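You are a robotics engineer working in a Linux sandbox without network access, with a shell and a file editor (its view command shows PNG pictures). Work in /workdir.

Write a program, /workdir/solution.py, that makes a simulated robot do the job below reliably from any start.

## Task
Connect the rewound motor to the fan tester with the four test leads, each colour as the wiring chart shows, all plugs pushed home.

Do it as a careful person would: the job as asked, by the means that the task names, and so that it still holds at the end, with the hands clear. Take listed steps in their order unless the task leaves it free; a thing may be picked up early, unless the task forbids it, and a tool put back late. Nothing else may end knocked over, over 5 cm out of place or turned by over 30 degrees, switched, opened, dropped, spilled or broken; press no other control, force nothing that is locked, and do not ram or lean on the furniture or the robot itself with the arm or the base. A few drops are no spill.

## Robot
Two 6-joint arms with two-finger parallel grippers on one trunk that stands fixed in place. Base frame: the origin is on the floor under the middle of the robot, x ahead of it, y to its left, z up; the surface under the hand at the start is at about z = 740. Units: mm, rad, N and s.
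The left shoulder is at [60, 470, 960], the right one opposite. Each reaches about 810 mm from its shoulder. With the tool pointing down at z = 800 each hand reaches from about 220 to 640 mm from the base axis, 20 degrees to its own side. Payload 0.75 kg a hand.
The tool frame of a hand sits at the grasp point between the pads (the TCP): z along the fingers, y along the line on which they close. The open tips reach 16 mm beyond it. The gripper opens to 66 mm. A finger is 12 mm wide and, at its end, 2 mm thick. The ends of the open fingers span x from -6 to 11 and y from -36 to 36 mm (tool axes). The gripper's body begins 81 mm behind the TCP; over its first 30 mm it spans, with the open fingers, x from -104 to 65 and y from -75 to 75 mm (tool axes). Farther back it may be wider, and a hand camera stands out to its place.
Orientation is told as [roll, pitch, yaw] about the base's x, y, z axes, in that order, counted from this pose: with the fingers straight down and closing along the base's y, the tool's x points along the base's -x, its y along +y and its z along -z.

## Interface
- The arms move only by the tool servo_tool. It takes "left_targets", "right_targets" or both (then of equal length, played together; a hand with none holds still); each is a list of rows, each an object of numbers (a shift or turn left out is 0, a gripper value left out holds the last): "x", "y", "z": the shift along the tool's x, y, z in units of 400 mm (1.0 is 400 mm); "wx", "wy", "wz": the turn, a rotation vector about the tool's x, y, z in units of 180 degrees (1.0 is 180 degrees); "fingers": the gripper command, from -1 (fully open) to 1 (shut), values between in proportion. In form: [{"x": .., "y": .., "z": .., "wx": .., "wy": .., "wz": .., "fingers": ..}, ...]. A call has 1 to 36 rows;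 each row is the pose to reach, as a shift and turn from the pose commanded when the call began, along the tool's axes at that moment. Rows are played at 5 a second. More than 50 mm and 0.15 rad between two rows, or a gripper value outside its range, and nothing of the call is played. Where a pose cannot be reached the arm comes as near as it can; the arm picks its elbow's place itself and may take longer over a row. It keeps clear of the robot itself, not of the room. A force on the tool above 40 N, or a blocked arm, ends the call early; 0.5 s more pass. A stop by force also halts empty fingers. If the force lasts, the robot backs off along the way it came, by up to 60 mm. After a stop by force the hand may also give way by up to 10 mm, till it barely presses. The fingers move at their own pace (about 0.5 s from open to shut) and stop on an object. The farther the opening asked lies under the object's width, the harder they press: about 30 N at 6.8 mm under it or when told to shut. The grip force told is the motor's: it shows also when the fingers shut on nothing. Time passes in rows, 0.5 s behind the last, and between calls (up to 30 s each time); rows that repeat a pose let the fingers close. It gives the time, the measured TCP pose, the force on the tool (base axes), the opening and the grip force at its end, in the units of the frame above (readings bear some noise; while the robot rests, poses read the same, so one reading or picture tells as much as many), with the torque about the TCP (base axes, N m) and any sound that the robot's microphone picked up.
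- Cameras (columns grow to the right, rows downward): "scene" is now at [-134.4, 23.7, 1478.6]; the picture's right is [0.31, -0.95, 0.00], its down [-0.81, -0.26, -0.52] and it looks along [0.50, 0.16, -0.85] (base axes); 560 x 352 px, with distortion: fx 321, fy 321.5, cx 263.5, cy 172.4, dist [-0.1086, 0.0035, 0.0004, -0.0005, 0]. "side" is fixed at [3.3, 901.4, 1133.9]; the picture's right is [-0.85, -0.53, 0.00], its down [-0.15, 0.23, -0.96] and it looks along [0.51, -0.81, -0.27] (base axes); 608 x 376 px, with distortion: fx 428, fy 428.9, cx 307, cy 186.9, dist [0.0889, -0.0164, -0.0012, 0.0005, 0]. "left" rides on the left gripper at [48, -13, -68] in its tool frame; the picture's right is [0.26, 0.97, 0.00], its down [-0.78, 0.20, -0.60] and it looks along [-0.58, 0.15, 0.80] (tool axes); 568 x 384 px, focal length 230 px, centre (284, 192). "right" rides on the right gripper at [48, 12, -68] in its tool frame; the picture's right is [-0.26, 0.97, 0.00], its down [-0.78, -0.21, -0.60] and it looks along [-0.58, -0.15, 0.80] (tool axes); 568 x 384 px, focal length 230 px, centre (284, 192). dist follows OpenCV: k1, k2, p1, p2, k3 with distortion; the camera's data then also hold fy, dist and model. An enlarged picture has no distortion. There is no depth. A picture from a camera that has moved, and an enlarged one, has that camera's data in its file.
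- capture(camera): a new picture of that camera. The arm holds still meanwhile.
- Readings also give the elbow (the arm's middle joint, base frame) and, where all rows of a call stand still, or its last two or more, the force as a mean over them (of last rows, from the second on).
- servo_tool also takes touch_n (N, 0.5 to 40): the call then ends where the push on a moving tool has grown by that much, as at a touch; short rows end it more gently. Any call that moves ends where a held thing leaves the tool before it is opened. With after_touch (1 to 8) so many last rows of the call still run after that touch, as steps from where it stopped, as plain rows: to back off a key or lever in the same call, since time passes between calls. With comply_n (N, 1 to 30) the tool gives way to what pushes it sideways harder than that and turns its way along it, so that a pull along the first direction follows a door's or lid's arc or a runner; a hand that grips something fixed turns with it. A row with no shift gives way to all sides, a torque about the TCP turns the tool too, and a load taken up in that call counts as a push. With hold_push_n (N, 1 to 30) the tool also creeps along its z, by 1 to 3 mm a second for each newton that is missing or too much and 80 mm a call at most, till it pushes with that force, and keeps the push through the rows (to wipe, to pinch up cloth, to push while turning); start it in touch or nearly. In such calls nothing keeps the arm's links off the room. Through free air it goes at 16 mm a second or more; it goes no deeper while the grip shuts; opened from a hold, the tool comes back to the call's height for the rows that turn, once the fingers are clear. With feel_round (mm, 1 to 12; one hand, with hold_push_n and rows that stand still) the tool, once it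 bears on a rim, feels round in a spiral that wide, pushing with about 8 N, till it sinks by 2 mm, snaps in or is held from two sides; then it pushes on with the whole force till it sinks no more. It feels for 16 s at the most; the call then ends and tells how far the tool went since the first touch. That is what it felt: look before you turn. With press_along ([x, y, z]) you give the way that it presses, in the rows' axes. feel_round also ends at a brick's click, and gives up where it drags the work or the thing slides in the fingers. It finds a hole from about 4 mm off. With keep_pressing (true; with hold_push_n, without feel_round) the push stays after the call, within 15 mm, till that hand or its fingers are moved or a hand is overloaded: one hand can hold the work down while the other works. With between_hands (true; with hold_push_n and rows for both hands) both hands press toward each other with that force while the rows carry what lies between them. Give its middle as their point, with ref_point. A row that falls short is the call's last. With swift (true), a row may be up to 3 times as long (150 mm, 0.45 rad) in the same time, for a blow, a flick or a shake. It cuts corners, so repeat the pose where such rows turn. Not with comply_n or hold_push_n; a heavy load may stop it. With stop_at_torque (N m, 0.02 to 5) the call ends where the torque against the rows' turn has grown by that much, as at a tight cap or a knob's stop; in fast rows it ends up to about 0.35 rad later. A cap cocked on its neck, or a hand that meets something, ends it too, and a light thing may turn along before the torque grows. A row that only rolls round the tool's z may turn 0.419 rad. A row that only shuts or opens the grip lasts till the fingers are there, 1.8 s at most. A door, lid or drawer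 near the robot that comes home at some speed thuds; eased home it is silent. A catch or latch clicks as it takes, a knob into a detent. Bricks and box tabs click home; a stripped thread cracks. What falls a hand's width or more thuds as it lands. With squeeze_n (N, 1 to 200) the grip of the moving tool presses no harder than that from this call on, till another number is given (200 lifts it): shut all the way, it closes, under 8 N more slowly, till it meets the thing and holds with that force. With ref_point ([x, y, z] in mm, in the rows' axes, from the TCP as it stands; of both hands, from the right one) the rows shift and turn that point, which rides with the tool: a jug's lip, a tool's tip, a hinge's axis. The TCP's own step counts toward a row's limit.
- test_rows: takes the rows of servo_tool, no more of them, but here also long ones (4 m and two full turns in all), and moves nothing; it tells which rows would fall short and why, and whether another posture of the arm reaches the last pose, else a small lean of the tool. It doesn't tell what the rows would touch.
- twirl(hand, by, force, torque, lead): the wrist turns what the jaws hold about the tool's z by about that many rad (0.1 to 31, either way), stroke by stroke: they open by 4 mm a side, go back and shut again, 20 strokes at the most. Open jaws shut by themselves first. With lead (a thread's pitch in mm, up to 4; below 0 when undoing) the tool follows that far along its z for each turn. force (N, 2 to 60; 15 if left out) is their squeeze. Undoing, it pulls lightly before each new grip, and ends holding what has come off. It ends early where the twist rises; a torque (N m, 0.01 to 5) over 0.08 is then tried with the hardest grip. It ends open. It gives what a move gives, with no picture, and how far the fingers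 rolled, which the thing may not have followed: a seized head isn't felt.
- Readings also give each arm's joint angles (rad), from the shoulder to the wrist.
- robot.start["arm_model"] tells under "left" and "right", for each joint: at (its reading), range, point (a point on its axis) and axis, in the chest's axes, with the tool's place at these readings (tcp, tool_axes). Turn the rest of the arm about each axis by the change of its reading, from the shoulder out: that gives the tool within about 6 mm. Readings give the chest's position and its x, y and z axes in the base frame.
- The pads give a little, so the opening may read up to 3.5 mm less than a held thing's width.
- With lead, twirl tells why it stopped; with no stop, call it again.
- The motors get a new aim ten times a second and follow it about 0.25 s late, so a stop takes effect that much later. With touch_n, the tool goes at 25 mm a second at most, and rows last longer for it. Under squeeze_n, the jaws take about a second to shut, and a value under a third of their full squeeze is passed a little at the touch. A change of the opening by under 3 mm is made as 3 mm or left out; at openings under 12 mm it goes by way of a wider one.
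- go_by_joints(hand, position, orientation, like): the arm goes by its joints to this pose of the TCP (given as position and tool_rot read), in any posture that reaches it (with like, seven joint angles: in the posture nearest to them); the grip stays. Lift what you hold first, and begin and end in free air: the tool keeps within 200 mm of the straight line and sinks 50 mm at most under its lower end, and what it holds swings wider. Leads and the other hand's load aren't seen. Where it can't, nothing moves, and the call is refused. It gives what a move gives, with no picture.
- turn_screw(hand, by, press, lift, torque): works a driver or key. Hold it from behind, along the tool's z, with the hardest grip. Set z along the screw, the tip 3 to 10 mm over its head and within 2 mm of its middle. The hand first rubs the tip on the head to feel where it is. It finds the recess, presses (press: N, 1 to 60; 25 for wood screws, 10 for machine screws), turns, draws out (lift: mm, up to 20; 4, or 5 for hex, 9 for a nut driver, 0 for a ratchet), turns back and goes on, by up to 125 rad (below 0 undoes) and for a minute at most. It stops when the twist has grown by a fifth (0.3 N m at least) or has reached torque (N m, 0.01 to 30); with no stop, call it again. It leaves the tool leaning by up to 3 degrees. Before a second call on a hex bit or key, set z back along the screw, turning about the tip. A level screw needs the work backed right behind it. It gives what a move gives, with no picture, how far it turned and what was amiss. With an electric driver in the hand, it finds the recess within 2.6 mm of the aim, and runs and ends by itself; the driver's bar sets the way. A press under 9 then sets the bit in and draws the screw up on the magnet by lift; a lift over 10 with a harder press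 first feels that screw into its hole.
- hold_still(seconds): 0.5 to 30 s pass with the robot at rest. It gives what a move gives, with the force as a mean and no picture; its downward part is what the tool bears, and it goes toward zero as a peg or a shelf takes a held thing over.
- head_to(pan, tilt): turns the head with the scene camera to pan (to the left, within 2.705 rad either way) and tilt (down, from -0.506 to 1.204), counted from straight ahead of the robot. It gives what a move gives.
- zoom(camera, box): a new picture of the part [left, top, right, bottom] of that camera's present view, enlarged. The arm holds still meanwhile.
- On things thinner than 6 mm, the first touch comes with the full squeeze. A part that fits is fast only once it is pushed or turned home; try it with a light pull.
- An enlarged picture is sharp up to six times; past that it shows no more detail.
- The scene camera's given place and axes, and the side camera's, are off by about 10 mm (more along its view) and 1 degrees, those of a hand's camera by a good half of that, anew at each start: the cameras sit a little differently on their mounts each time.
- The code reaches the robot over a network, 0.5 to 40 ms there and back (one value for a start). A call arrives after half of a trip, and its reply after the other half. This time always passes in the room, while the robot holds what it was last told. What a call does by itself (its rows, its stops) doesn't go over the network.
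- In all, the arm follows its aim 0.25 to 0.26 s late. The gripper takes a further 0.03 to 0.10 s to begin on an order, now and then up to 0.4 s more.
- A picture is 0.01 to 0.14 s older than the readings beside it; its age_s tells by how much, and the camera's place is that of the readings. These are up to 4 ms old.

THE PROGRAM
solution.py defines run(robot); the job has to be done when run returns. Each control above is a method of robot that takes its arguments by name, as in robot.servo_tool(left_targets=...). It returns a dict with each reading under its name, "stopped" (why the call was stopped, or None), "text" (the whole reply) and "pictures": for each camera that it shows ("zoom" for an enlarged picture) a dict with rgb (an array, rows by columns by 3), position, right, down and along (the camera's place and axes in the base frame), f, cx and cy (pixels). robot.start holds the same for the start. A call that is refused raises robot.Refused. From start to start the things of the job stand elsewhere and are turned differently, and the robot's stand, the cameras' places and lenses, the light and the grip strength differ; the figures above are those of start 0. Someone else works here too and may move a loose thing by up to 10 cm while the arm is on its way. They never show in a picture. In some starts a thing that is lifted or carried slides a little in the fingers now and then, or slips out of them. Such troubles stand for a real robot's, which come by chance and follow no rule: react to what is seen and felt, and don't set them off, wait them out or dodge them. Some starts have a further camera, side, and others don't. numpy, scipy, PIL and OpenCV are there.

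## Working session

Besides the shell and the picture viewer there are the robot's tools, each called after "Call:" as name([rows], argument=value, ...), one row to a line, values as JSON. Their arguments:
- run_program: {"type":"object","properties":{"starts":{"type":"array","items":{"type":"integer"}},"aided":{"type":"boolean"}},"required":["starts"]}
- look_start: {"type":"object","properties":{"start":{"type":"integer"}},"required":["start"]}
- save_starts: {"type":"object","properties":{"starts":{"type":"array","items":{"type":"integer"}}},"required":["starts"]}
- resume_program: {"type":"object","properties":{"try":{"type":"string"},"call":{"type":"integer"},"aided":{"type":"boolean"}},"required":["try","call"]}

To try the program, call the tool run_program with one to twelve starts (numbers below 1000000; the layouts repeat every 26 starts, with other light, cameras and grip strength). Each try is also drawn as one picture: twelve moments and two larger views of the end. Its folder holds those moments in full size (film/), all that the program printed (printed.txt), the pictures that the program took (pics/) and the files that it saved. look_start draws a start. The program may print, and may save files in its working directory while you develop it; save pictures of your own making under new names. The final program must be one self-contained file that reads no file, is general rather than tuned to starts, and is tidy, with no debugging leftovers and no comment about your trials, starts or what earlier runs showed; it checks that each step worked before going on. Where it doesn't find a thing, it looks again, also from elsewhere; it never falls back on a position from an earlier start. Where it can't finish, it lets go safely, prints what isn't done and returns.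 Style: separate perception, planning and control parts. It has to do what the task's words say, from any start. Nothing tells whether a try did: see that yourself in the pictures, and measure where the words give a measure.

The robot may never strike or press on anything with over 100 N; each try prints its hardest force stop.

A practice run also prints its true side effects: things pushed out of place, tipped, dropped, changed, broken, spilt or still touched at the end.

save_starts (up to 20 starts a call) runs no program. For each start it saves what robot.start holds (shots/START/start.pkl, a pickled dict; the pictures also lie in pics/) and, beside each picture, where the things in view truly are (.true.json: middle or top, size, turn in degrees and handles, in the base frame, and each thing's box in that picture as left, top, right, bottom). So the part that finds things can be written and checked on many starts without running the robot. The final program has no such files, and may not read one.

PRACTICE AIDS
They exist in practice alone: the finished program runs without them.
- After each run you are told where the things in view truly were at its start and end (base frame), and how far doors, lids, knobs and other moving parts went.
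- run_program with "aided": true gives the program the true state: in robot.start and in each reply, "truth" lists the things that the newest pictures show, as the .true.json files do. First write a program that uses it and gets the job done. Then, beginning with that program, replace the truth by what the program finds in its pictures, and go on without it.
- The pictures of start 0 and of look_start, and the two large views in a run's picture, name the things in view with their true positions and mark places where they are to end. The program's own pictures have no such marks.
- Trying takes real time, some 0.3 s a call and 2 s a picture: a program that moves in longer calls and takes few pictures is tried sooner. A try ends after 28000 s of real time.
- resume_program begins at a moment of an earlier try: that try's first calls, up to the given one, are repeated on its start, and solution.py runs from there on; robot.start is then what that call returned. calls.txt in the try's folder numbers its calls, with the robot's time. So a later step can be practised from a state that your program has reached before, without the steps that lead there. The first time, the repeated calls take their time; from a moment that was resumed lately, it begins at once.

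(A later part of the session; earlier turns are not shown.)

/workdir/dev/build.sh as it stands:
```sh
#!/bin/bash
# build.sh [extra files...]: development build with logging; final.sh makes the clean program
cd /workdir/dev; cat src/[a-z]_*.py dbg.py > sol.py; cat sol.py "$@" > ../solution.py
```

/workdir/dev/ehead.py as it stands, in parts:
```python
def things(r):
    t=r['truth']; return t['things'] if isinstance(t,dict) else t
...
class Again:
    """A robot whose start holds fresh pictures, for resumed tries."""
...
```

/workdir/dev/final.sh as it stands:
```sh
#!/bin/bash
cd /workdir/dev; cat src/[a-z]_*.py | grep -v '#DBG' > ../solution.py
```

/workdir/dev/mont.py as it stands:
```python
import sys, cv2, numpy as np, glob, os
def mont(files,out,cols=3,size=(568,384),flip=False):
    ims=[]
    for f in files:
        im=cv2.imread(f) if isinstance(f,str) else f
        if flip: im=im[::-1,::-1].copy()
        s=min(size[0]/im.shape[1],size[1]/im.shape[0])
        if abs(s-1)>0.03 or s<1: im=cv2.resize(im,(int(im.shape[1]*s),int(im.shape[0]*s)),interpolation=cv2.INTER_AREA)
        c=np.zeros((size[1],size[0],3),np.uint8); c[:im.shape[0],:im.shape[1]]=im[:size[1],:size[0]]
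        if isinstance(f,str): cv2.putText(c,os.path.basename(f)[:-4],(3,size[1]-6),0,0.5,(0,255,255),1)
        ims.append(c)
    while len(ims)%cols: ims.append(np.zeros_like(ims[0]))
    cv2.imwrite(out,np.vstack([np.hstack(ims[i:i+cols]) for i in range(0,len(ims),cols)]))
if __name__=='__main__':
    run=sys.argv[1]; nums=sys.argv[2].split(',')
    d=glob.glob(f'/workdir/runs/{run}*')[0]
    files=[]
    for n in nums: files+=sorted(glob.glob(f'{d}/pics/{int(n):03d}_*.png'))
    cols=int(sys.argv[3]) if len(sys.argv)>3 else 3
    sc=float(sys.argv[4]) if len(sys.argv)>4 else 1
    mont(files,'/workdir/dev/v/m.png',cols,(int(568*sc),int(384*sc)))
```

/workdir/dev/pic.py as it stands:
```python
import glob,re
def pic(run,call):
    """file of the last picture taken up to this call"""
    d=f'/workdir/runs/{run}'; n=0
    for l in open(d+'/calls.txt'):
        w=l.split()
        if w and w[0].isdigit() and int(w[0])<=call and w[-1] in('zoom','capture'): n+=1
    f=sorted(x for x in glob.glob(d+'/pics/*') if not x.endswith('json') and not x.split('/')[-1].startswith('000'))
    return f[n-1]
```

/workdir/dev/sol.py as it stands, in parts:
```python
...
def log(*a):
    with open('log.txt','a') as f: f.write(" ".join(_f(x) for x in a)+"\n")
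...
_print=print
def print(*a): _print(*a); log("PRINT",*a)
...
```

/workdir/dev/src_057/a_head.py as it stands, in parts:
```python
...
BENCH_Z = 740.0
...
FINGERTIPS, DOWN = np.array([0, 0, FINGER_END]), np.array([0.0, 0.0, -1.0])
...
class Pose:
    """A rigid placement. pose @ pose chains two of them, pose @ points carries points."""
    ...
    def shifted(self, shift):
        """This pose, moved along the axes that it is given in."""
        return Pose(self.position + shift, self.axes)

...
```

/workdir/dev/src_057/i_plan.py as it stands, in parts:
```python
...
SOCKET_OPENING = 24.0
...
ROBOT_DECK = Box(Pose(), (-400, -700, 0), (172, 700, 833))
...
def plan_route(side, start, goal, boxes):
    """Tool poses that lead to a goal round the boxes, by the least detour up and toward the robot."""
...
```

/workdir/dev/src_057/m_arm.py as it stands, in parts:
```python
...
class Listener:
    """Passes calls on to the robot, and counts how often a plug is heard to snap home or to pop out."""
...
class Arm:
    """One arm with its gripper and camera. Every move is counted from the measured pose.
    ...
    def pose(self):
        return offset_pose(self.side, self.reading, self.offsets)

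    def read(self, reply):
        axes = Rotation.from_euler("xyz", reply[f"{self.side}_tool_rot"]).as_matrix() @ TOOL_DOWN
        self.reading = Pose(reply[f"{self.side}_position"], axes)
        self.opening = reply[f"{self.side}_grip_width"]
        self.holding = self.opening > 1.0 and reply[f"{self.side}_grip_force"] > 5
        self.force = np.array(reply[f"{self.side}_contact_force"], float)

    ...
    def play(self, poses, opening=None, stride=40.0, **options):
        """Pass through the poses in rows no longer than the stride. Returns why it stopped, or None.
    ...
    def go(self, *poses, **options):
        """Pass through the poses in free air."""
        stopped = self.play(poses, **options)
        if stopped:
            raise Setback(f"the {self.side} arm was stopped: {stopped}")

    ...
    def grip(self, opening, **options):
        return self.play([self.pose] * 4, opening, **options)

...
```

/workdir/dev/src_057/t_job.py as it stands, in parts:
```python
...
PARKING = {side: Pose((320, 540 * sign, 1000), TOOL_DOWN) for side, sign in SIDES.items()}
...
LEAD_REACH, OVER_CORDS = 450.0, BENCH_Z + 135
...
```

View /workdir/dev/v/a.jpg

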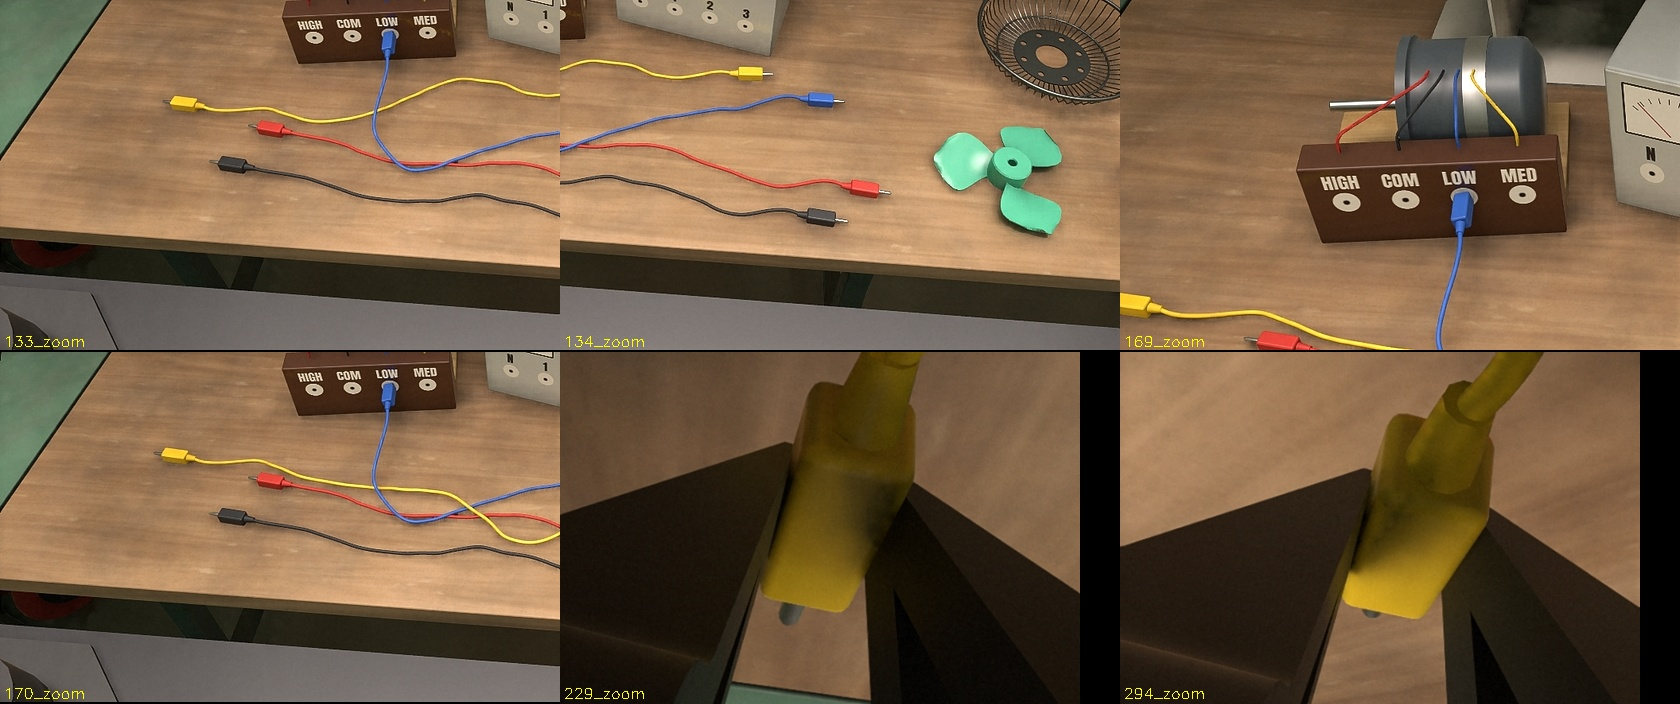

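```bash
cd /workdir/dev; ls ../runs/057_start26/pics | grep -v json | sed -n 1,8p | tr '\n' ' '; ls ../runs/057_start26/pics | grep -v json | awk -F_ '$1>=160 && $1<=230' | tr '\n' ' '; head -5 ../runs/057_start26/calls.txt; ls ../runs/057_start26/film ../runs/057_start26 | head -30; grep -c -E "zoom|capture" ../runs/057_start26/calls.txt; ls ../runs/057_start26/pics | grep -v json | wc -l
```

```text
000_left.png 000_right.png 000_scene.png 000_side.png 002_left.png 008_right.png 012_scene.png 013_zoom.png 168_zoom.png 169_zoom.png 170_zoom.png 171_zoom.png 175_zoom.png 176_zoom.png 178_zoom.png 181_zoom.png 190_zoom.png 204_zoom.png 205_zoom.png 206_zoom.png 207_zoom.png 211_zoom.png 212_zoom.png 215_zoom.png 217_zoom.png 224_zoom.png 229_zoom.png 230_zoom.png 1 4.4 s servo_tool
2 4.4 s capture
3 8.3 s servo_tool
4 16.2 s servo_tool
5 19.3 s servo_tool
../runs/057_start26:
calls.txt
d001_high.jpg
d002_high.jpg
d003_high.jpg
d004_high.jpg
d005_high.jpg
d006_high.jpg
d007_high.jpg
d008_high.jpg
d009_high.jpg
d010_high.jpg
d011_high.jpg
d012_high.jpg
d013_high.jpg
d014_high.jpg
d015_plug.jpg
d016_plug.jpg
d017_plug.jpg
d018_plug.jpg
d019_held.jpg
d020_high.jpg
d021_held.jpg
d022_near.jpg
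d023_wide.jpg
d024_held.jpg
d025_near.jpg
d026_wide.jpg
d027_plug.jpg
d028_plug.jpg
413
417
```

```bash
cd /workdir/dev; sed -i "s|f=sorted(x for x in glob.glob(d+'/pics/\*') if not x.endswith('json') and not x.split('/')\[-1\].startswith('000'))|f=sorted((x for x in glob.glob(d+'/pics/*') if not x.endswith('json') and not x.split('/')[-1].startswith('000')),key=lambda x:int(x.split('/')[-1].split('_')[0]))|" pic.py; python3 - <<'EOF'
from pic import pic
from mont import mont
mont([pic('057_start26',c) for c in (144,176,177)]+[pic('057_start32',c) for c in (60,92,93,203,269,299,345,405,437)],'v/a.jpg',3,(560,352))
EOF
```

```text
(no output)
```

View /workdir/dev/v/a.jpg

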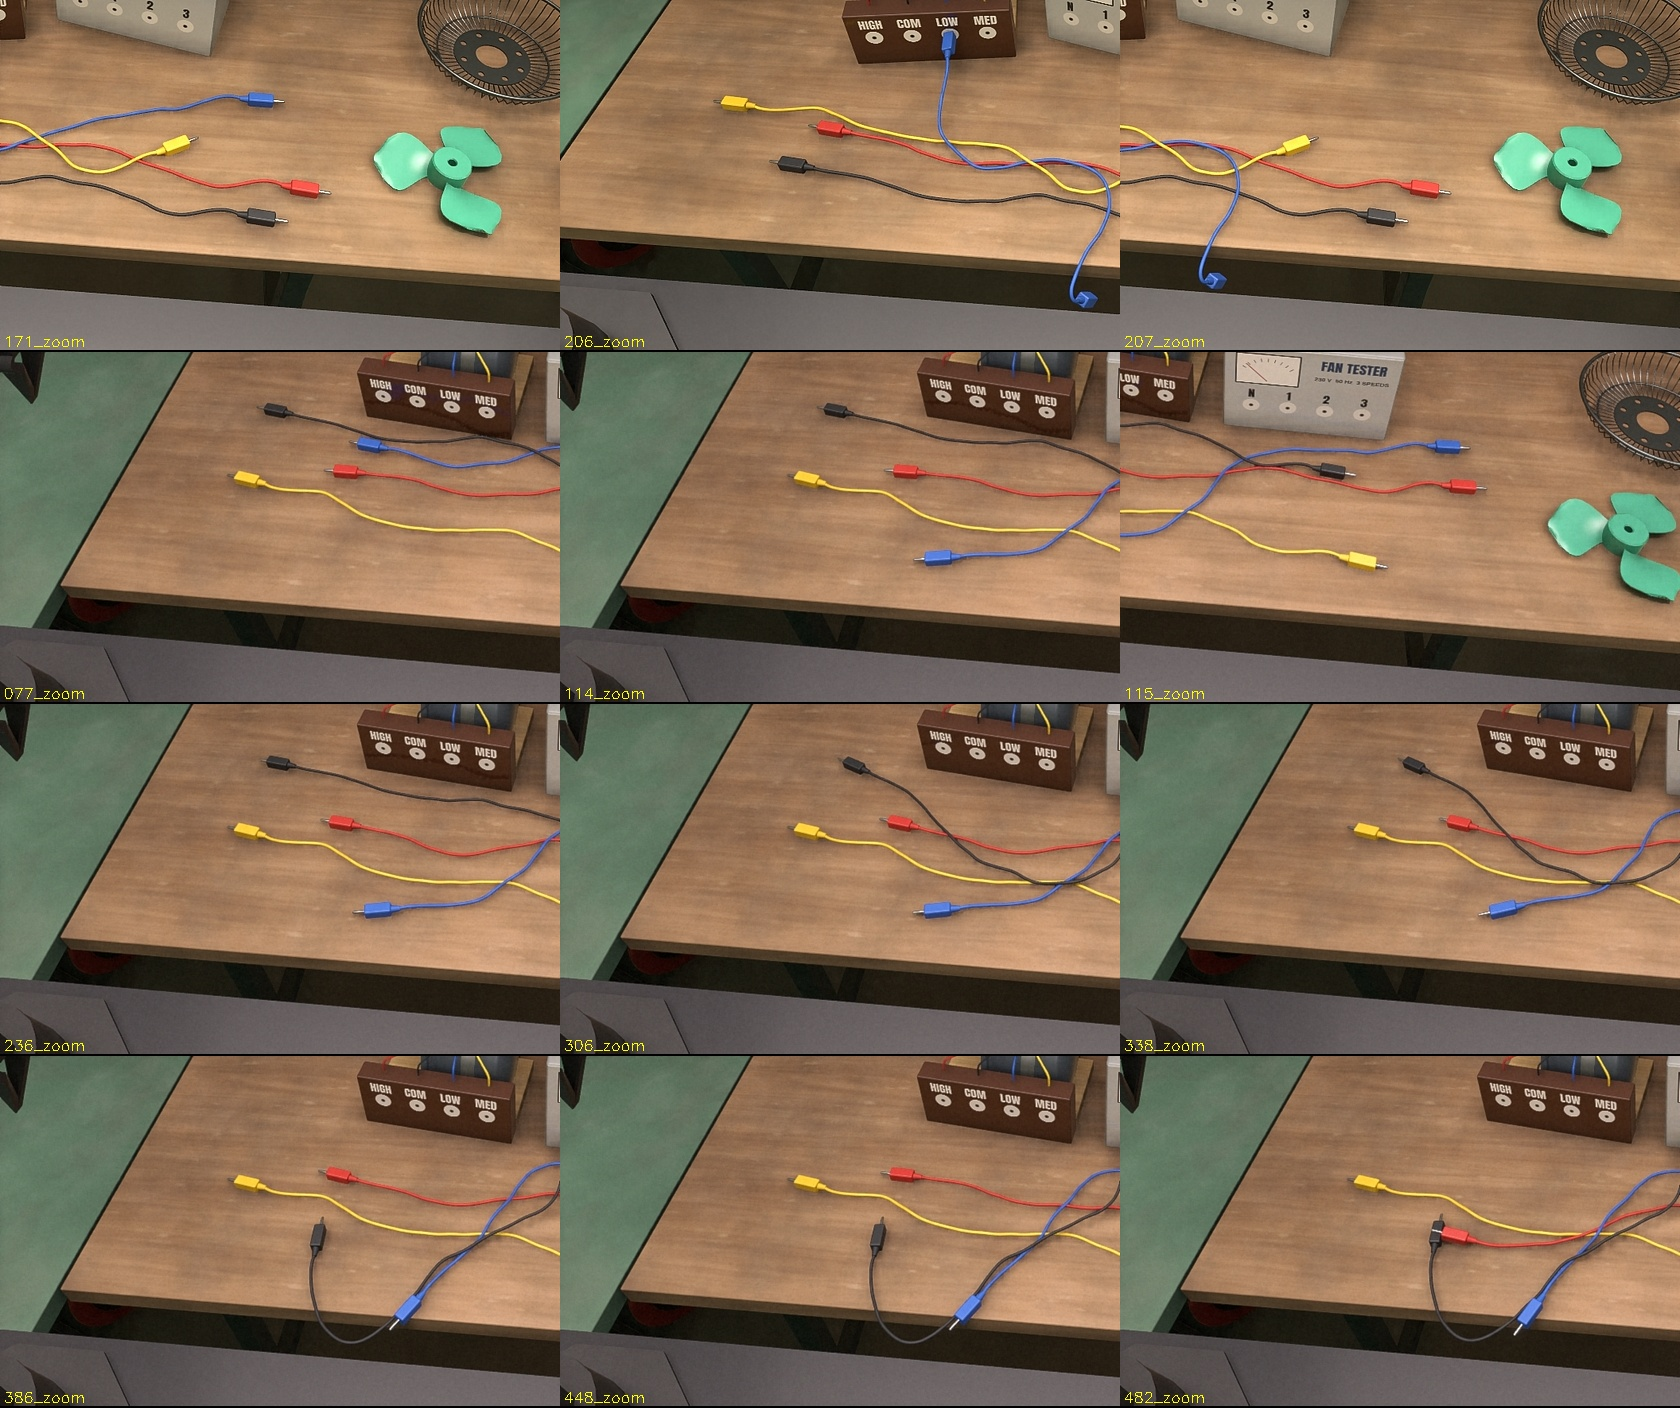

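```bash
cd /workdir/dev; cat > e21.py <<'EOF'
def run(robot):
    def shot():
        r=robot.zoom(camera='scene',box=[130,120,410,296]); robot.capture(camera='right')
        _print(r['right_position'],r['right_grip_width'],r['right_contact_force'],[(t['centre']) for t in things(r) if t['name']=='blue test plug'])
    R=Listener(Again(robot)); a=Arm(R,'right'); shot()
    _print(a.play([a.pose.shifted((a.pose.position[2] - BENCH_Z + 10) * DOWN)], stride=4.0, touch_n=4)); shot()
    a.grip(SOCKET_OPENING); shot()
    back = a.pose @ Pose((0, 0, -70)); a.play([back],stride=15.0); shot()
    a.play([back.shifted((0, 0, max(OVER_CORDS - back.position[2], 0)))], stride=15.0); shot()
    a.go(*plan_route('right',a.pose,PARKING['right'],[ROBOT_DECK])); shot()
EOF
./build.sh ehead.py e21.py
```

```text
(no output)
```

Call:
resume_program(try="057_start26", call=168, aided=true)

```text
start 26: the program crashed; ended at 315 s after 5 calls; force stops 0; side effects: tl blue lead b is still touched; tl blue lead b does not stay where it was left; picture: runs/058_start26/film.png
truly, at the start (base frame, mm): yellow test lead middle [472.0, 235.0, 743.0]; yellow test plug middle [443.0, 498.0, 746.0], turned -48.0 degrees; yellow test plug middle [505.0, -28.0, 746.0], turned -42.0 degrees; black test lead middle [337.0, 149.0, 743.0]; black test plug middle [362.0, 409.0, 746.0], turned -102.0 degrees; black test plug middle [313.0, -109.0, 746.0], turned -33.0 degrees; red test lead middle [381.0, 112.0, 743.0]; red test plug middle [415.0, 383.0, 746.0], turned -129.0 degrees; red test plug middle [351.0, -158.0, 746.0], turned -26.0 degrees; blue test lead middle [478.0, 146.0, 743.0]; blue test plug middle [476.0, 406.0, 746.0], turned 172.0 degrees; blue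 test plug middle [471.0, -114.0, 746.0], turned 7.0 degrees; rewound motor middle [608.0, 296.0, 805.0], turned -82.0 degrees; fan tester middle [626.0, 34.0, 815.0], turned -104.0 degrees; cabin fan rotor middle [387.0, -324.0, 754.0], turned -50.0 degrees
truly, at the end (base frame, mm): yellow test lead middle [406.0, 241.0, 744.0]; yellow test plug middle [442.0, 509.0, 746.0], turned -19.0 degrees; yellow test plug middle [398.0, -16.0, 747.0], turned -83.0 degrees; black test lead middle [337.0, 149.0, 743.0]; black test plug middle [362.0, 409.0, 746.0], turned -97.0 degrees; black test plug middle [313.0, -109.0, 746.0], turned -35.0 degrees; red test lead middle [381.0, 112.0, 743.0]; red test plug middle [415.0, 383.0, 746.0], turned -120.0 degrees; red test plug middle [351.0, -158.0, 746.0], turned -38.0 degrees; blue test lead middle [384.0, 153.0, 755.0]; blue test plug middle [526.0, 261.0, 788.0], turned -83.0 degrees; blue test plug middle [324.0, 90.0, 776.0], turned 89.0 degrees; fan tester middle [626.0, 34.0, 815.0], turned -104.0 degrees; rewound motor middle [608.0, 296.0, 805.0], turned -82.0 degrees; cabin fan rotor middle [387.0, -324.0, 754.0], turned -50.0 degrees
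Traceback (most recent call last):
  File "solution.py", line 2178, in run
    R=Listener(Again(robot)); a=Arm(R,'right'); shot()
                                                ~~~~^^
  File "solution.py", line 2177, in shot
    _print(r['right_position'],r['right_grip_width'],r['right_contact_force'],[(t['centre']) for t in things(r) if t['name']=='blue test plug'])
           ~^^^^^^^^^^^^^^^^^^
KeyError: 'right_position'
```

```bash
cd /workdir/dev; sed -i "s/_print(r\['right_position'\],r\['right_grip_width'\],r\['right_contact_force'\],/_print(a.pose.position,a.opening,a.force,/" e21.py; ./build.sh ehead.py e21.py
```

```text
(no output)
```

Call:
resume_program(try="057_start26", call=168, aided=true)

```text
start 26: the program ran to its end; ended at 334 s after 21 calls; force stops 0; side effects: none; picture: runs/059_start26/film.png
truly, at the start (base frame, mm): yellow test lead middle [472.0, 235.0, 743.0]; yellow test plug middle [443.0, 498.0, 746.0], turned -48.0 degrees; yellow test plug middle [505.0, -28.0, 746.0], turned -42.0 degrees; black test lead middle [337.0, 149.0, 743.0]; black test plug middle [362.0, 409.0, 746.0], turned -102.0 degrees; black test plug middle [313.0, -109.0, 746.0], turned -33.0 degrees; red test lead middle [381.0, 112.0, 743.0]; red test plug middle [415.0, 383.0, 746.0], turned -129.0 degrees; red test plug middle [351.0, -158.0, 746.0], turned -26.0 degrees; blue test lead middle [478.0, 146.0, 743.0]; blue test plug middle [476.0, 406.0, 746.0], turned 172.0 degrees; blue test plug middle [471.0, -114.0, 746.0], turned 7.0 degrees; rewound motor middle [608.0, 296.0, 805.0], turned -82.0 degrees; fan tester middle [626.0, 34.0, 815.0], turned -104.0 degrees; cabin fan rotor middle [387.0, -324.0, 754.0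], turned -50.0 degrees
truly, at the end (base frame, mm): yellow test lead middle [396.0, 242.0, 744.0]; yellow test plug middle [442.0, 509.0, 746.0], turned 57.0 degrees; yellow test plug middle [398.0, -15.0, 746.0], turned -103.0 degrees; black test lead middle [337.0, 149.0, 743.0]; black test plug middle [362.0, 409.0, 746.0], turned -101.0 degrees; black test plug middle [313.0, -109.0, 746.0], turned -44.0 degrees; red test lead middle [381.0, 112.0, 743.0]; red test plug middle [415.0, 383.0, 746.0], turned -95.0 degrees; red test plug middle [351.0, -158.0, 746.0], turned -21.0 degrees; blue test lead middle [342.0, 134.0, 736.0]; blue test plug middle [526.0, 261.0, 788.0], turned -82.0 degrees; blue test plug middle [250.0, 41.0, 610.0], turned -128.0 degrees; knurled thumb screw middle [342.0, -472.0, 757.0], turned -90.0 degrees; knurled thumb screw middle [388.0, -472.0, 757.0], turned -90.0 degrees; cabin fan rotor middle [387.0, -324.0, 754.0], turned -50.0 degrees; cabin fan rear guard middle [570.0, -410.0, 762.0], turned -78.0 degrees
[326.6  88.8 783.7] 11.9 [1.5 2.4 2.1] [[526.0, 261.0, 788.0], [324.0, 90.0, 776.0]]
stopped in row 6 (right hand): the force on the tool changed by as much as was asked; the commanded pose now lies on the row's line, as far along as the tool got
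[324.4  85.1 768.3] 11.9 [-1.2 -4.4 -0.8] [[526.0, 261.0, 788.0], [321.0, 86.0, 761.0]]
[324.5  85.4 769.2] 23.9 [1.  2.6 0.9] [[526.0, 261.0, 788.0], [321.0, 87.0, 755.0]]
[324.   68.6 829.2] 23.9 [ 8.2 13.2 -3.1] [[526.0, 261.0, 788.0], [241.0, 29.0, 618.0]]
[323.1  65.  871.4] 23.9 [ 0.8  2.2 -4.5] [[526.0, 261.0, 788.0], [249.0, 40.0, 611.0]]
[ 320.3 -540.  1002.7] 23.9 [ 6.6 -1.2 -0.3] [[526.0, 261.0, 788.0], [250.0, 41.0, 610.0]]
```

```bash
cd /workdir/dev; cat > t39.py <<'EOF'
import re,glob,sys
from mont import mont
F=[]
for d in sorted(sum((glob.glob(f'/workdir/runs/{a}*') for a in sys.argv[2:]),[])):
    L=open(d+'/log.txt').read().splitlines()
    for i,l in enumerate(L):
        if l.startswith('TROUBLE') and sys.argv[1] in l:
            j=max(k for k in range(i) if re.match(r'\s+d\d+_',L[k])); n=int(re.findall(r'\d+',L[j])[0])
            print(d[-8:],n); [print('    ',x[:150]) for x in L[j-1:i+1]]
            F+=[glob.glob(f'{d}/d{k:03d}_*')[0] for k in (n-1,n,n+1)]
mont(F,'v/a.jpg',6 if len(F)>9 else 3,(330,224) if len(F)>9 else (568,384))
EOF
python3 t39.py "sit well" 056 057
```

```text
6_start3 20
     refit [506.1 -93.8 745.2] [-92.3  -1.7  -0.4] 0.95 76
           d020_plug
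     astride -2.46 -0.25 3.12 [ -7.8 -10.7   1. ]
     soft width 14.60 [0.8 2.4 0.4]
     width 12.30 [-2.9 -3.3  2.1]
     held [-4.8  0.  -3.3][ 0.   0.6 -0. ] abs [-3.1  0.  -5.9][ 0.  15.6 -0. ] 0.37 25
     TROUBLE the black plug does not sit well in the fingers call 78
_start26 30
     refit [517.4 -27.2 742.2] [-87.7   0.1  -1.7] 1.00 152
           d030_plug
     astride 0.15 0.82 1.81 [-2.1  3.2  0.2]
     soft width 13.70 [-1.7  3.5  0.6]
     width 12.20 [-3.9  5.5  2. ]
     held [ 1.9 -0.2 -6.9][-0.   0.3  0. ] abs [ 0.8 -0.2 -9.1][-0.  10.3  0. ] 0.33 26
     TROUBLE the yellow plug does not sit well in the fingers call 132
_start32 20
     refit [484.8 263.8 753.3] [83.1  1.1 -0.7] 1.00 144
           d020_plug
     astride -0.50 -0.13 -0.73 [-3.   1.1 10.3]
     soft width 14.60 [-3.7  2.4  7.8]
     width 13.90 [-5.2  2.5  9.6]
     held [-5.6  0.1  1.9][-0.  -0.3  0. ] abs [-5.1  0.1  2.6][-0.  -0.3  0. ] 0.39 29
     TROUBLE the blue plug does not sit well in the fingers call 81
_start32 90
     refit [441.9 288.4 753. ] [87.6 -2.6 -1.3] 0.91 127
           d090_plug
     astride -1.03 -1.71 -0.73 [-4.3  2.  10.5]
     soft width 13.00 [-7.8  2.8 12.5]
     width 12.10 [-9.5  4.5 13.8]
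     held [1.5 0.1 0.2][ 0.  -0.1 -0. ] abs [2.5 0.1 0.9][ 0.  -0.1 -0. ] 0.39 21
     TROUBLE the red plug does not sit well in the fingers call 426
_start32 148
     refit [359.2 302.3 748.7] [ 76.3 -17.  -15.4] 0.69 99
           d148_plug
     astride -3.53 -1.66 3.94 [-6.2  7.6 14.8]
     soft width 12.40 [ 0.8  1.5 12.9]
     width 11.80 [-2.2  5.4 10.1]
     held [-0.1  0.   0. ][ 0.  11.5 -0. ] abs [10.3  0.  -4.9][ 0.  16.5 -0. ] 0.41 17
     TROUBLE the red plug does not sit well in the fingers call 726
```

View /workdir/dev/v/a.jpg

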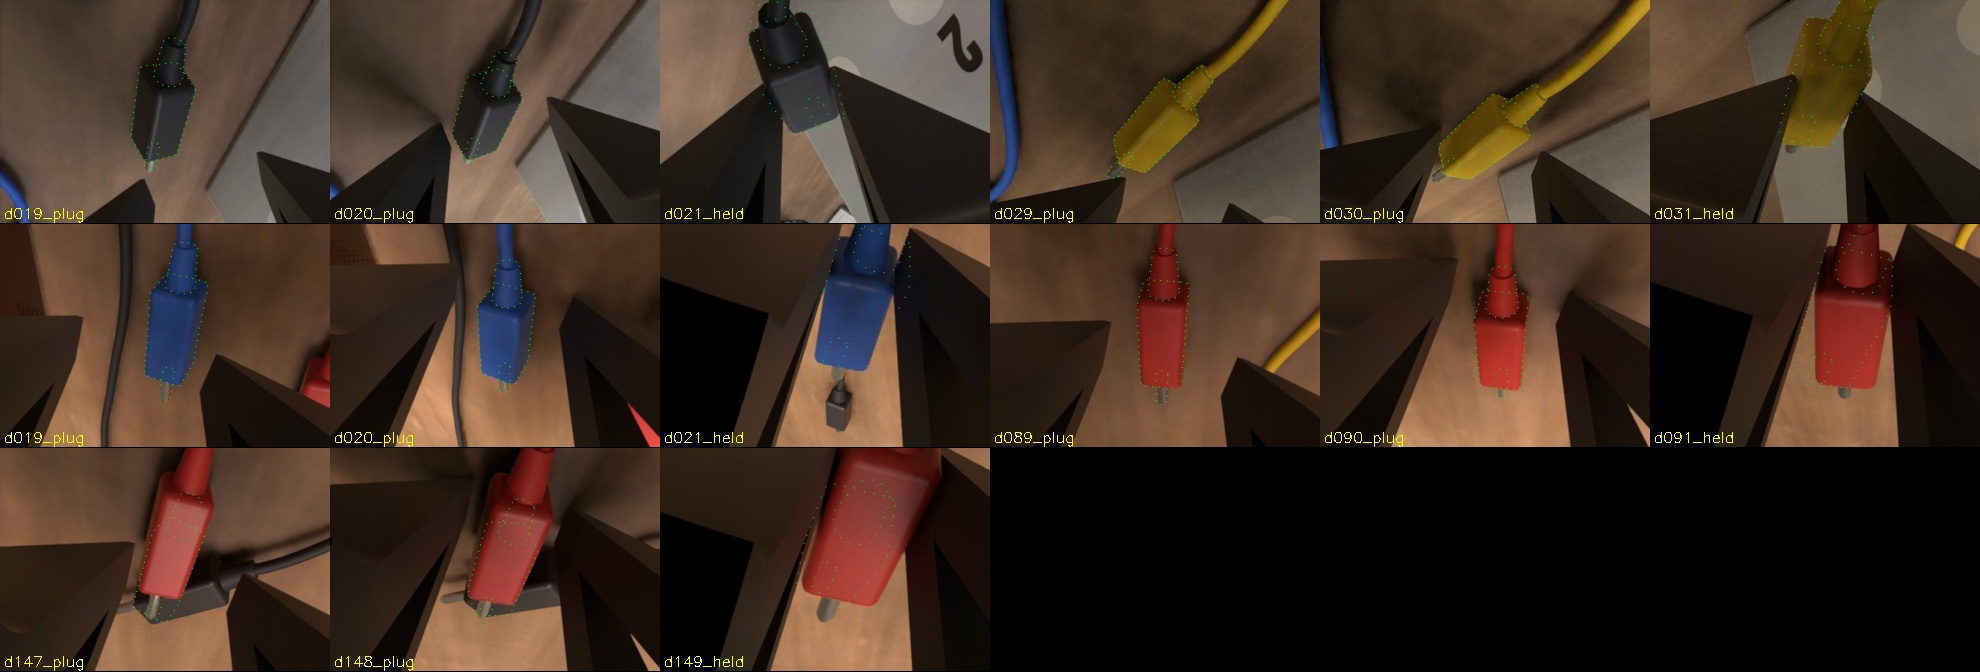

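```bash
cd /workdir/dev; ls; wc -l src/*; cat build.sh final.sh ed.py
```

```text
base.py
build.sh
c1.py
c2.py
c3.py
cal16.pkl
cal3.pkl
cal4.pkl
col.py
corpus.pkl
corpus.py
curves.py
dbg.py
dm.py
e0.py
e1.py
e10.py
e11.py
e12.py
e13.py
e14.py
e15.py
e16.py
e17.py
e18.py
e19.py
e2.py
e20.py
e21.py
e3.py
e4.py
e5.py
e6.py
e7.py
e8.py
e9.py
ed.py
ehead.py
final.sh
fing.py
fing2.py
fing3.py
fing4.py
heads.py
io_.py
lay.py
log.txt
mont.py
odd.sh
p1.py
p2.py
p3.py
p4.py
p5.py
pic.py
picks.py
pushes.py
reach.py
sol.py
sol_old.py
src
src_017
src_032
src_039
src_042
src_045
src_048
src_050
src_053
src_056
src_057
summ.py
t1.py
t10.py
t11.py
t12.py
t13.py
t14.py
t15.py
t16.py
t17.py
t18.py
t19.py
t2.py
t20.py
t21.py
t22.py
t23.py
t24.py
t25.py
t26.py
t27.py
t28.py
t29.py
t3.py
t30.py
t31.py
t32.py
t33.py
t34.py
t35.py
t36.py
t37.py
t38.py
t39.py
t4.py
t5.py
t6.py
t7.py
t8.py
t9.py
v
views.pkl
   139 src/a_head.py
   197 src/b_view.py
   192 src/c_plug.py
   181 src/d_panel.py
    79 src/e_chart.py
    80 src/h_kin.py
   327 src/i_plan.py
   219 src/m_arm.py
   292 src/p_skills.py
   380 src/t_job.py
  2086 total
#!/bin/bash
# build.sh [extra files...]: development build with logging; final.sh makes the clean program
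cd /workdir/dev; cat src/[a-z]_*.py dbg.py > sol.py; cat sol.py "$@" > ../solution.py
#!/bin/bash
cd /workdir/dev; cat src/[a-z]_*.py | grep -v '#DBG' > ../solution.py
def path(f): return f if '.' in f else f'/workdir/dev/src/{f}.py'
def sub(f,a,b):
    f=path(f); s=open(f).read(); assert s.count(a)==1,(f,a,s.count(a)); open(f,'w').write(s.replace(a,b))
def between(f,a,b,new):
    f=path(f); s=open(f).read(); i=s.index(a); j=s.index(b,i) if b else len(s); open(f,'w').write(s[:i]+new+s[j:])
```

```bash
cd /workdir/dev; cat src/a_head.py src/b_view.py
```

```text
"""Connect the rewound motor to the fan tester with the four test leads.

The head camera finds the two socket panels and the plugs and reads the wiring chart. Each plug
is then taken from the bench by a tilted hand, lined up with its socket by that hand's camera,
pushed home and checked. Units: mm, rad, N. Poses are in the base frame unless told otherwise.
"""
import copy
import itertools
from dataclasses import dataclass, field, replace

import cv2
import numpy as np
from scipy import ndimage
from scipy.optimize import least_squares
from scipy.spatial.transform import Rotation

# =================================================================================================
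# Geometry and the shapes of things
# =================================================================================================

DEG = np.pi / 180
BENCH_Z = 740.0
SIDES = {"left": 1, "right": -1}  # each with the sign of its y
COLOURS = ("black", "blue", "yellow", "red")

# A plug's frame: origin in the middle of its square body, x toward the pin, z up.
BODY_LENGTH, BODY_WIDTH, PIN_LENGTH, SLEEVE_LENGTH = 30.0, 13.0, 14.0, 10.0
PIN_TIP = BODY_LENGTH / 2 + PIN_LENGTH
PLUG_Z = BENCH_Z + BODY_WIDTH / 2
PROUD_DEPTH = 10.0  # about so far the pin is in when a plug has not snapped home

# A panel's frame: origin on its face amid the sockets, x into the panel, y to the left, z up.
SOCKET_PITCH = 46.0
SOCKET_Y = SOCKET_PITCH * np.array([1.5, 0.5, -0.5, -1.5])
SOCKET_Z = BENCH_Z + 48.5
RING_RADIUS, HOLE_RADIUS = 10.55, 2.15
SIGHT_BIAS = (-1.6, 0.0, 1.1)  # where a held pin truly is, from where the hand's camera puts it

# The instruments behind their panels, as blocks: from x, to x, half width, height over the bench.
INSTRUMENT_BLOCKS = {"motor": ((0, 30, 100, 86), (30, 145, 100, 130)), "tester": ((0, 130, 105, 150),)}

FINGER_END, WIDE_OPEN = 16.0, 66.0
FINGERTIPS, DOWN = np.array([0, 0, FINGER_END]), np.array([0.0, 0.0, -1.0])
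TOOL_DOWN = np.diag([-1.0, 1.0, -1.0])


def unit(vector):
    vector = np.asarray(vector, float)
    return vector / np.maximum(np.linalg.norm(vector, axis=-1, keepdims=True), 1e-9)


def wrapped(angle):
    return (angle + np.pi) % (2 * np.pi) - np.pi


def ramp(value, low, high):
    return np.clip((value - low) / (high - low), 0.0, 1.0)


def grid(*axes):
    """All combinations of the axes' values, one to a row."""
    return np.stack(np.meshgrid(*axes, indexing="ij"), -1).reshape(-1, len(axes)).astype(float)


def turn(axes, *angles):
    """The rotation by these angles about the named axes, each carried along by those before."""
    return Rotation.from_euler(axes.upper(), angles if len(angles) > 1 else angles[0]).as_matrix()


class Pose:
    """A rigid placement. pose @ pose chains two of them, pose @ points carries points."""

    def __init__(self, position=(0, 0, 0), axes=None):
        self.position = np.array(position, float)
        self.axes = np.eye(3) if axes is None else np.array(axes, float)

    def __matmul__(self, other):
        if isinstance(other, Pose):
            return Pose(self @ other.position, self.axes @ other.axes)
        return np.asarray(other, float) @ self.axes.T + self.position

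    @property
    def inverse(self):
        return Pose(-self.position @ self.axes, self.axes.T)

    @property
    def heading(self):
        return np.arctan2(self.axes[1, 0], self.axes[0, 0])

    @property
    def level(self):
        return level_pose(*self.position, self.heading)

    def shifted(self, shift):
        """This pose, moved along the axes that it is given in."""
        return Pose(self.position + shift, self.axes)

    def stepped(self, step):
        """This pose, moved by a shift and a rotation vector in its own axes."""
        return self @ Pose(step[:3], Rotation.from_rotvec(step[3:]).as_matrix())

    def step_to(self, other):
        gap = self.inverse @ other
        return np.r_[gap.position, Rotation.from_matrix(gap.axes).as_rotvec()]


def level_pose(x, y, z, heading):
    return Pose((x, y, z), turn("z", heading))


def finger_corners(sign, opening, length=60.0):
    """Corners of one finger in the tool frame: of its end first, then of a cut this far behind."""
    corners = []
    for back in (0.0, length):
        inner, outer = opening / 2 + 0.09 * back, opening / 2 + 1.4 + 0.442 * back
        near, far = 5.06 + 0.217 * back, -5.06 - 0.316 * back
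        corners += [(x, sign * y, FINGER_END - back)
                    for x, y in ((near, inner), (far, inner), (far, outer), (near, outer))]
    return np.array(corners)


def rounded_body(radius=1.5):
    """Points on the eight rounded corners of a plug's body."""
    half = np.array([BODY_LENGTH, BODY_WIDTH, BODY_WIDTH]) / 2 - radius
    octant = unit(grid(*[range(4)] * 3)[1:]) * radius + half
    return (grid(*[(-1, 1)] * 3)[:, None] * octant).reshape(-1, 3)


def turned_part(*cuts):
    """Points on circles about the x axis, each given as (x, radius)."""
    angle = np.linspace(0, 2 * np.pi, 24, endpoint=False)
    return np.array([(x, r * np.cos(a), r * np.sin(a)) for x, r in cuts for a in angle])


PLUG_BODY = rounded_body()
PLUG_PIN = turned_part((BODY_LENGTH / 2, 2.0), (PIN_TIP - 2, 2.0), (PIN_TIP, 0.5))
PLUG_SLEEVE = turned_part((-BODY_LENGTH / 2, 4.2), (-BODY_LENGTH / 2 - SLEEVE_LENGTH, 3.0))
PLUG_CORD = turned_part((-BODY_LENGTH / 2 - SLEEVE_LENGTH + 1, 3.0), (-45, 8.0))


# =================================================================================================
# Perception: pictures and outline fitting
# =================================================================================================

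class View:
    """A picture with its camera's pose (x right, y down, z along the view)."""

    def __init__(self, picture, camera=None, tool=None, opening=None):
        self.rgb = np.asarray(picture["rgb"], np.float32)
        axes = np.stack([picture["right"], picture["down"], picture["along"]], 1)
        self.camera = camera or Pose(picture["position"], Rotation.from_matrix(axes).as_matrix())
        self.focal = np.array([picture["f"], picture.get("fy") or picture["f"]])
        self.centre = np.array([picture["cx"], picture["cy"]]) - 0.5
        self.bulge = 0.0 if picture.get("dist") is None else picture["dist"][0]
        self.size = np.array(self.rgb.shape[1::-1])
        self.tool = tool
        self.clear = np.ones(self.rgb.shape[:2], np.float32)
        if opening is not None:
            for sign in (1, -1):
                self.hide(tool @ finger_corners(sign, opening, 72.0), 0.3)

    def project(self, points):
        local = self.camera.inverse @ points
        flat = local[..., :2] / np.maximum(local[..., 2:], 1.0)
        if self.bulge:
            flat = flat * (1 + self.bulge * np.minimum((flat ** 2).sum(-1, keepdims=True), 2.0))
        return flat * self.focal + self.centre

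    def rays(self, pixels):
        flat = (np.asarray(pixels, float) - self.centre) / self.focal
        return np.concatenate([flat, np.ones_like(flat[..., :1])], -1) @ self.camera.axes.T

    def on_plane(self, pixels, plane, axis):
        """Where the pixels' rays meet the plane across this axis of a pose, in that pose's frame."""
        origin, rays = plane.inverse @ self.camera.position, self.rays(pixels) @ plane.axes
        return origin - rays * (origin[axis] / rays[..., axis:axis + 1])

    def scale_at(self, point):
        """Pixels to a millimetre at this point."""
        return self.focal[0] / max((self.camera.inverse @ point)[2], 1.0)

    def silhouette(self, points, margin=0.0):
        """Mask of the convex shape spanned by the points, grown by a margin in mm."""
        mask = np.zeros(self.clear.shape, np.uint8)
        hull = np.round(cv2.convexHull(self.project(points).astype(np.float32)) * 8).astype(np.int32)
        cv2.fillConvexPoly(mask, hull, 1, shift=3)
        if margin:
            width = 2 * round(margin * self.scale_at(points.mean(0))) + 1
            cv2.polylines(mask, [hull], True, 1, min(width, 99), shift=3)
        return mask.astype(np.float32)

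    def hide(self, points, margin):
        """Mark what the convex shape covers as not to be relied on."""
        self.clear = self.clear * (1 - self.silhouette(points, margin))

    def warp(self, image, points):
        """The image at a two-dimensional array of points; 0 outside the picture."""
        return sample(image, self.project(points))


def sample(image, pixels):
    """The image between its pixels, at an array of places of any shape; 0 outside."""
    places = np.asarray(pixels, np.float32).reshape(-1, 2)
    count = len(places)
    places = np.pad(places, ((0, -count % 512), (0, 0))).reshape(-1, 512, 2)
    if not count:
        return np.zeros(np.shape(pixels)[:-1] + image.shape[2:], np.float32)
    values = cv2.remap(image, np.clip(places, -1e4, 1e4), None, cv2.INTER_LINEAR)
    return values.reshape((-1,) + image.shape[2:])[:count].reshape(np.shape(pixels)[:-1] + image.shape[2:])


def blurred(image, sigma):
    return cv2.GaussianBlur(image, (0, 0), sigma)


@dataclass
class Edges:
    """Points of a model's outline in one view; the image falls off along their normals."""
    view: View
    image: np.ndarray
    points: np.ndarray
    normals: np.ndarray
    least_step: float


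def outline_normals(view, pose, points, tangents, outward):
    """Unit normals, in the picture, of an outline with these tangents and outward directions."""
    here = view.project(pose @ points)
    along = unit(view.project(pose @ (points + 0.01 * tangents)) - here)
    normals = along[:, ::-1] * (1, -1)
    side = ((view.project(pose @ (points + 0.01 * outward)) - here) * normals).sum(1)
    return normals * np.sign(side)[:, None]


def convex_outline(view, pose, cloud, spacing):
    """Evenly spread points of a convex shape's outline, with their normals in the picture."""
    pixels = view.project(pose @ cloud)
    order = cv2.convexHull(pixels.astype(np.float32), returnPoints=False)[:, 0]
    order = np.r_[order, order[0]]
    sides = np.diff(pixels[order], axis=0)
    run = np.r_[0, np.cumsum(np.linalg.norm(sides, axis=1))]
    at = np.arange(0, run[-1], max(spacing * view.scale_at(pose.position), 1.5))
    points = np.stack([np.interp(at, run, cloud[order, axis]) for axis in range(3)], 1)
    normals = unit(sides[np.searchsorted(run, at, "right") - 1])[:, ::-1] * (1, -1)
    side = ((view.project(pose @ points) - pixels.mean(0)) * normals).sum(1)
    return points, normals * np.sign(side)[:, None]


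def search_edges(edges, pose, reach):
    """For each outline point the sharpest fall of the image within reach (mm) along its normal.

    Returns the pixels found, whether each point can be seen, and whether it showed an edge.
    """
    view = edges.view
    half = max(2.5, reach * view.scale_at(pose @ edges.points.mean(0)))
    offsets = np.arange(-np.ceil(half) - 2, np.ceil(half) + 2.1, 0.5)
    start = view.project(pose @ edges.points)
    lines = start[:, None] + offsets[:, None] * edges.normals[:, None]
    across = edges.normals[:, None, ::-1] * (1, -1)
    profile = sum(sample(edges.image, lines + k * across) for k in (-1, 0, 1)) / 3
    usable = ndimage.minimum_filter1d(sample(view.clear, lines), 7, axis=1) > 0.9
    fall = -ndimage.gaussian_filter1d(profile, 1.8, axis=1, order=1, mode="nearest") * 6
    fall = np.where(usable, fall, 0.0)
    best = (fall * (1 - 0.3 * (offsets / half) ** 2))[:, 3:-3].argmax(1) + 3
    rows = np.arange(len(best))
    before, peak, after = (fall[rows, best + k] for k in (-1, 0, 1))
    between = np.clip((before - after) / np.minimum(2 * (before - 2 * peak + after), -1e-9), -1, 1)
    found = start + (offsets[best] + 0.5 * between)[:, None] * edges.normals
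    good = (peak > edges.least_step) & usable[rows, best - 1] & usable[rows, best + 1]
    return found, usable[:, len(offsets) // 2], good


@dataclass
class Fit:
    """A fitted pose, the share of the visible outline that agrees with it, and how much did."""
    pose: Pose
    share: float
    count: int


def fit_outline(outline, guess, spread, reaches, prior=None, tolerance=0.35):
    """Move a model till its outline lies on the pictures' edges.

    outline(pose) gives a list of Edges. spread is the doubt (mm, rad) in the prior pose along its
    own axes. The search narrows through the reaches (mm); tolerance (mm) is what counts as agreeing.
    """
    pose, prior, stiffness = guess, prior or guess, 1 / np.asarray(spread, float)
    visible, agreeing = 0, 0
    for reach in reaches:
        matches, visible = [], 0
        for edges in outline(pose):
            if len(edges.points):
                found, seen, good = search_edges(edges, pose, reach)
                visible += (seen | good).sum()
                scale = edges.view.scale_at(pose @ edges.points.mean(0))
                matches.append((edges.view, edges.points[good], found[good], edges.normals[good] / scale))
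        if sum(len(match[1]) for match in matches) < 6:
            return Fit(pose, 0.0, 0)

        def misses(trial):
            return np.concatenate([((view.project(trial @ points) - found) * normals).sum(1)
                                   for view, points, found, normals in matches])

        for narrowing in (1.0, 0.5, 0.25, 0.15):
            miss = misses(pose)
            slopes = np.stack([misses(pose.stepped(s)) - miss for s in np.eye(6) * 1e-4], 1) / 1e-4
            width = max(reach * narrowing, 0.4 * tolerance)
            weight = 1 / (1 + (miss / width) ** 2) / (width + tolerance)
            step = np.linalg.lstsq(np.r_[slopes * weight[:, None], np.diag(stiffness)],
                                   np.r_[-miss * weight, pose.step_to(prior) * stiffness], rcond=None)[0]
            pose = pose.stepped(step)
        agreeing = int((np.abs(misses(pose)) < tolerance).sum())
    return Fit(pose, agreeing / max(visible, 1), agreeing)


def calibrate_hand_camera(picture, stated, opening):
    """The hand camera's true pose in the tool frame, from its stated one and the open fingers' outline."""
    view = View(picture, stated)
    darkness = -blurred(view.rgb.max(2), 0.7)
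    points, tangents, outward = [], [], []
    for sign in (1, -1):
        corners = finger_corners(sign, opening, 1.0)
        for first, second, length, count, out in ((3, 7, 32, 14, (1, sign, 0)), (1, 5, 50, 14, (-1, 0, 0)),
                                                  (0, 1, 1, 6, (0, 0, 1))):
            run = (corners[second] - corners[first]) * length
            points += [corners[first] + run * part for part in np.linspace(0.12, 0.9, count)]
            tangents += [unit(run)] * count
            outward += [out] * count
    points, tangents, outward = np.array(points), np.array(tangents), np.array(outward, float)

    def outline(pose):
        return [Edges(view, darkness, points, outline_normals(view, pose, points, tangents, outward), 10.0)]

    fit = fit_outline(outline, Pose(), (6, 6, 6, 0.012, 0.012, 0.012), (12, 8, 4, 2, 1, 1), tolerance=0.2)
    return fit.pose.inverse @ stated, fit.share
```

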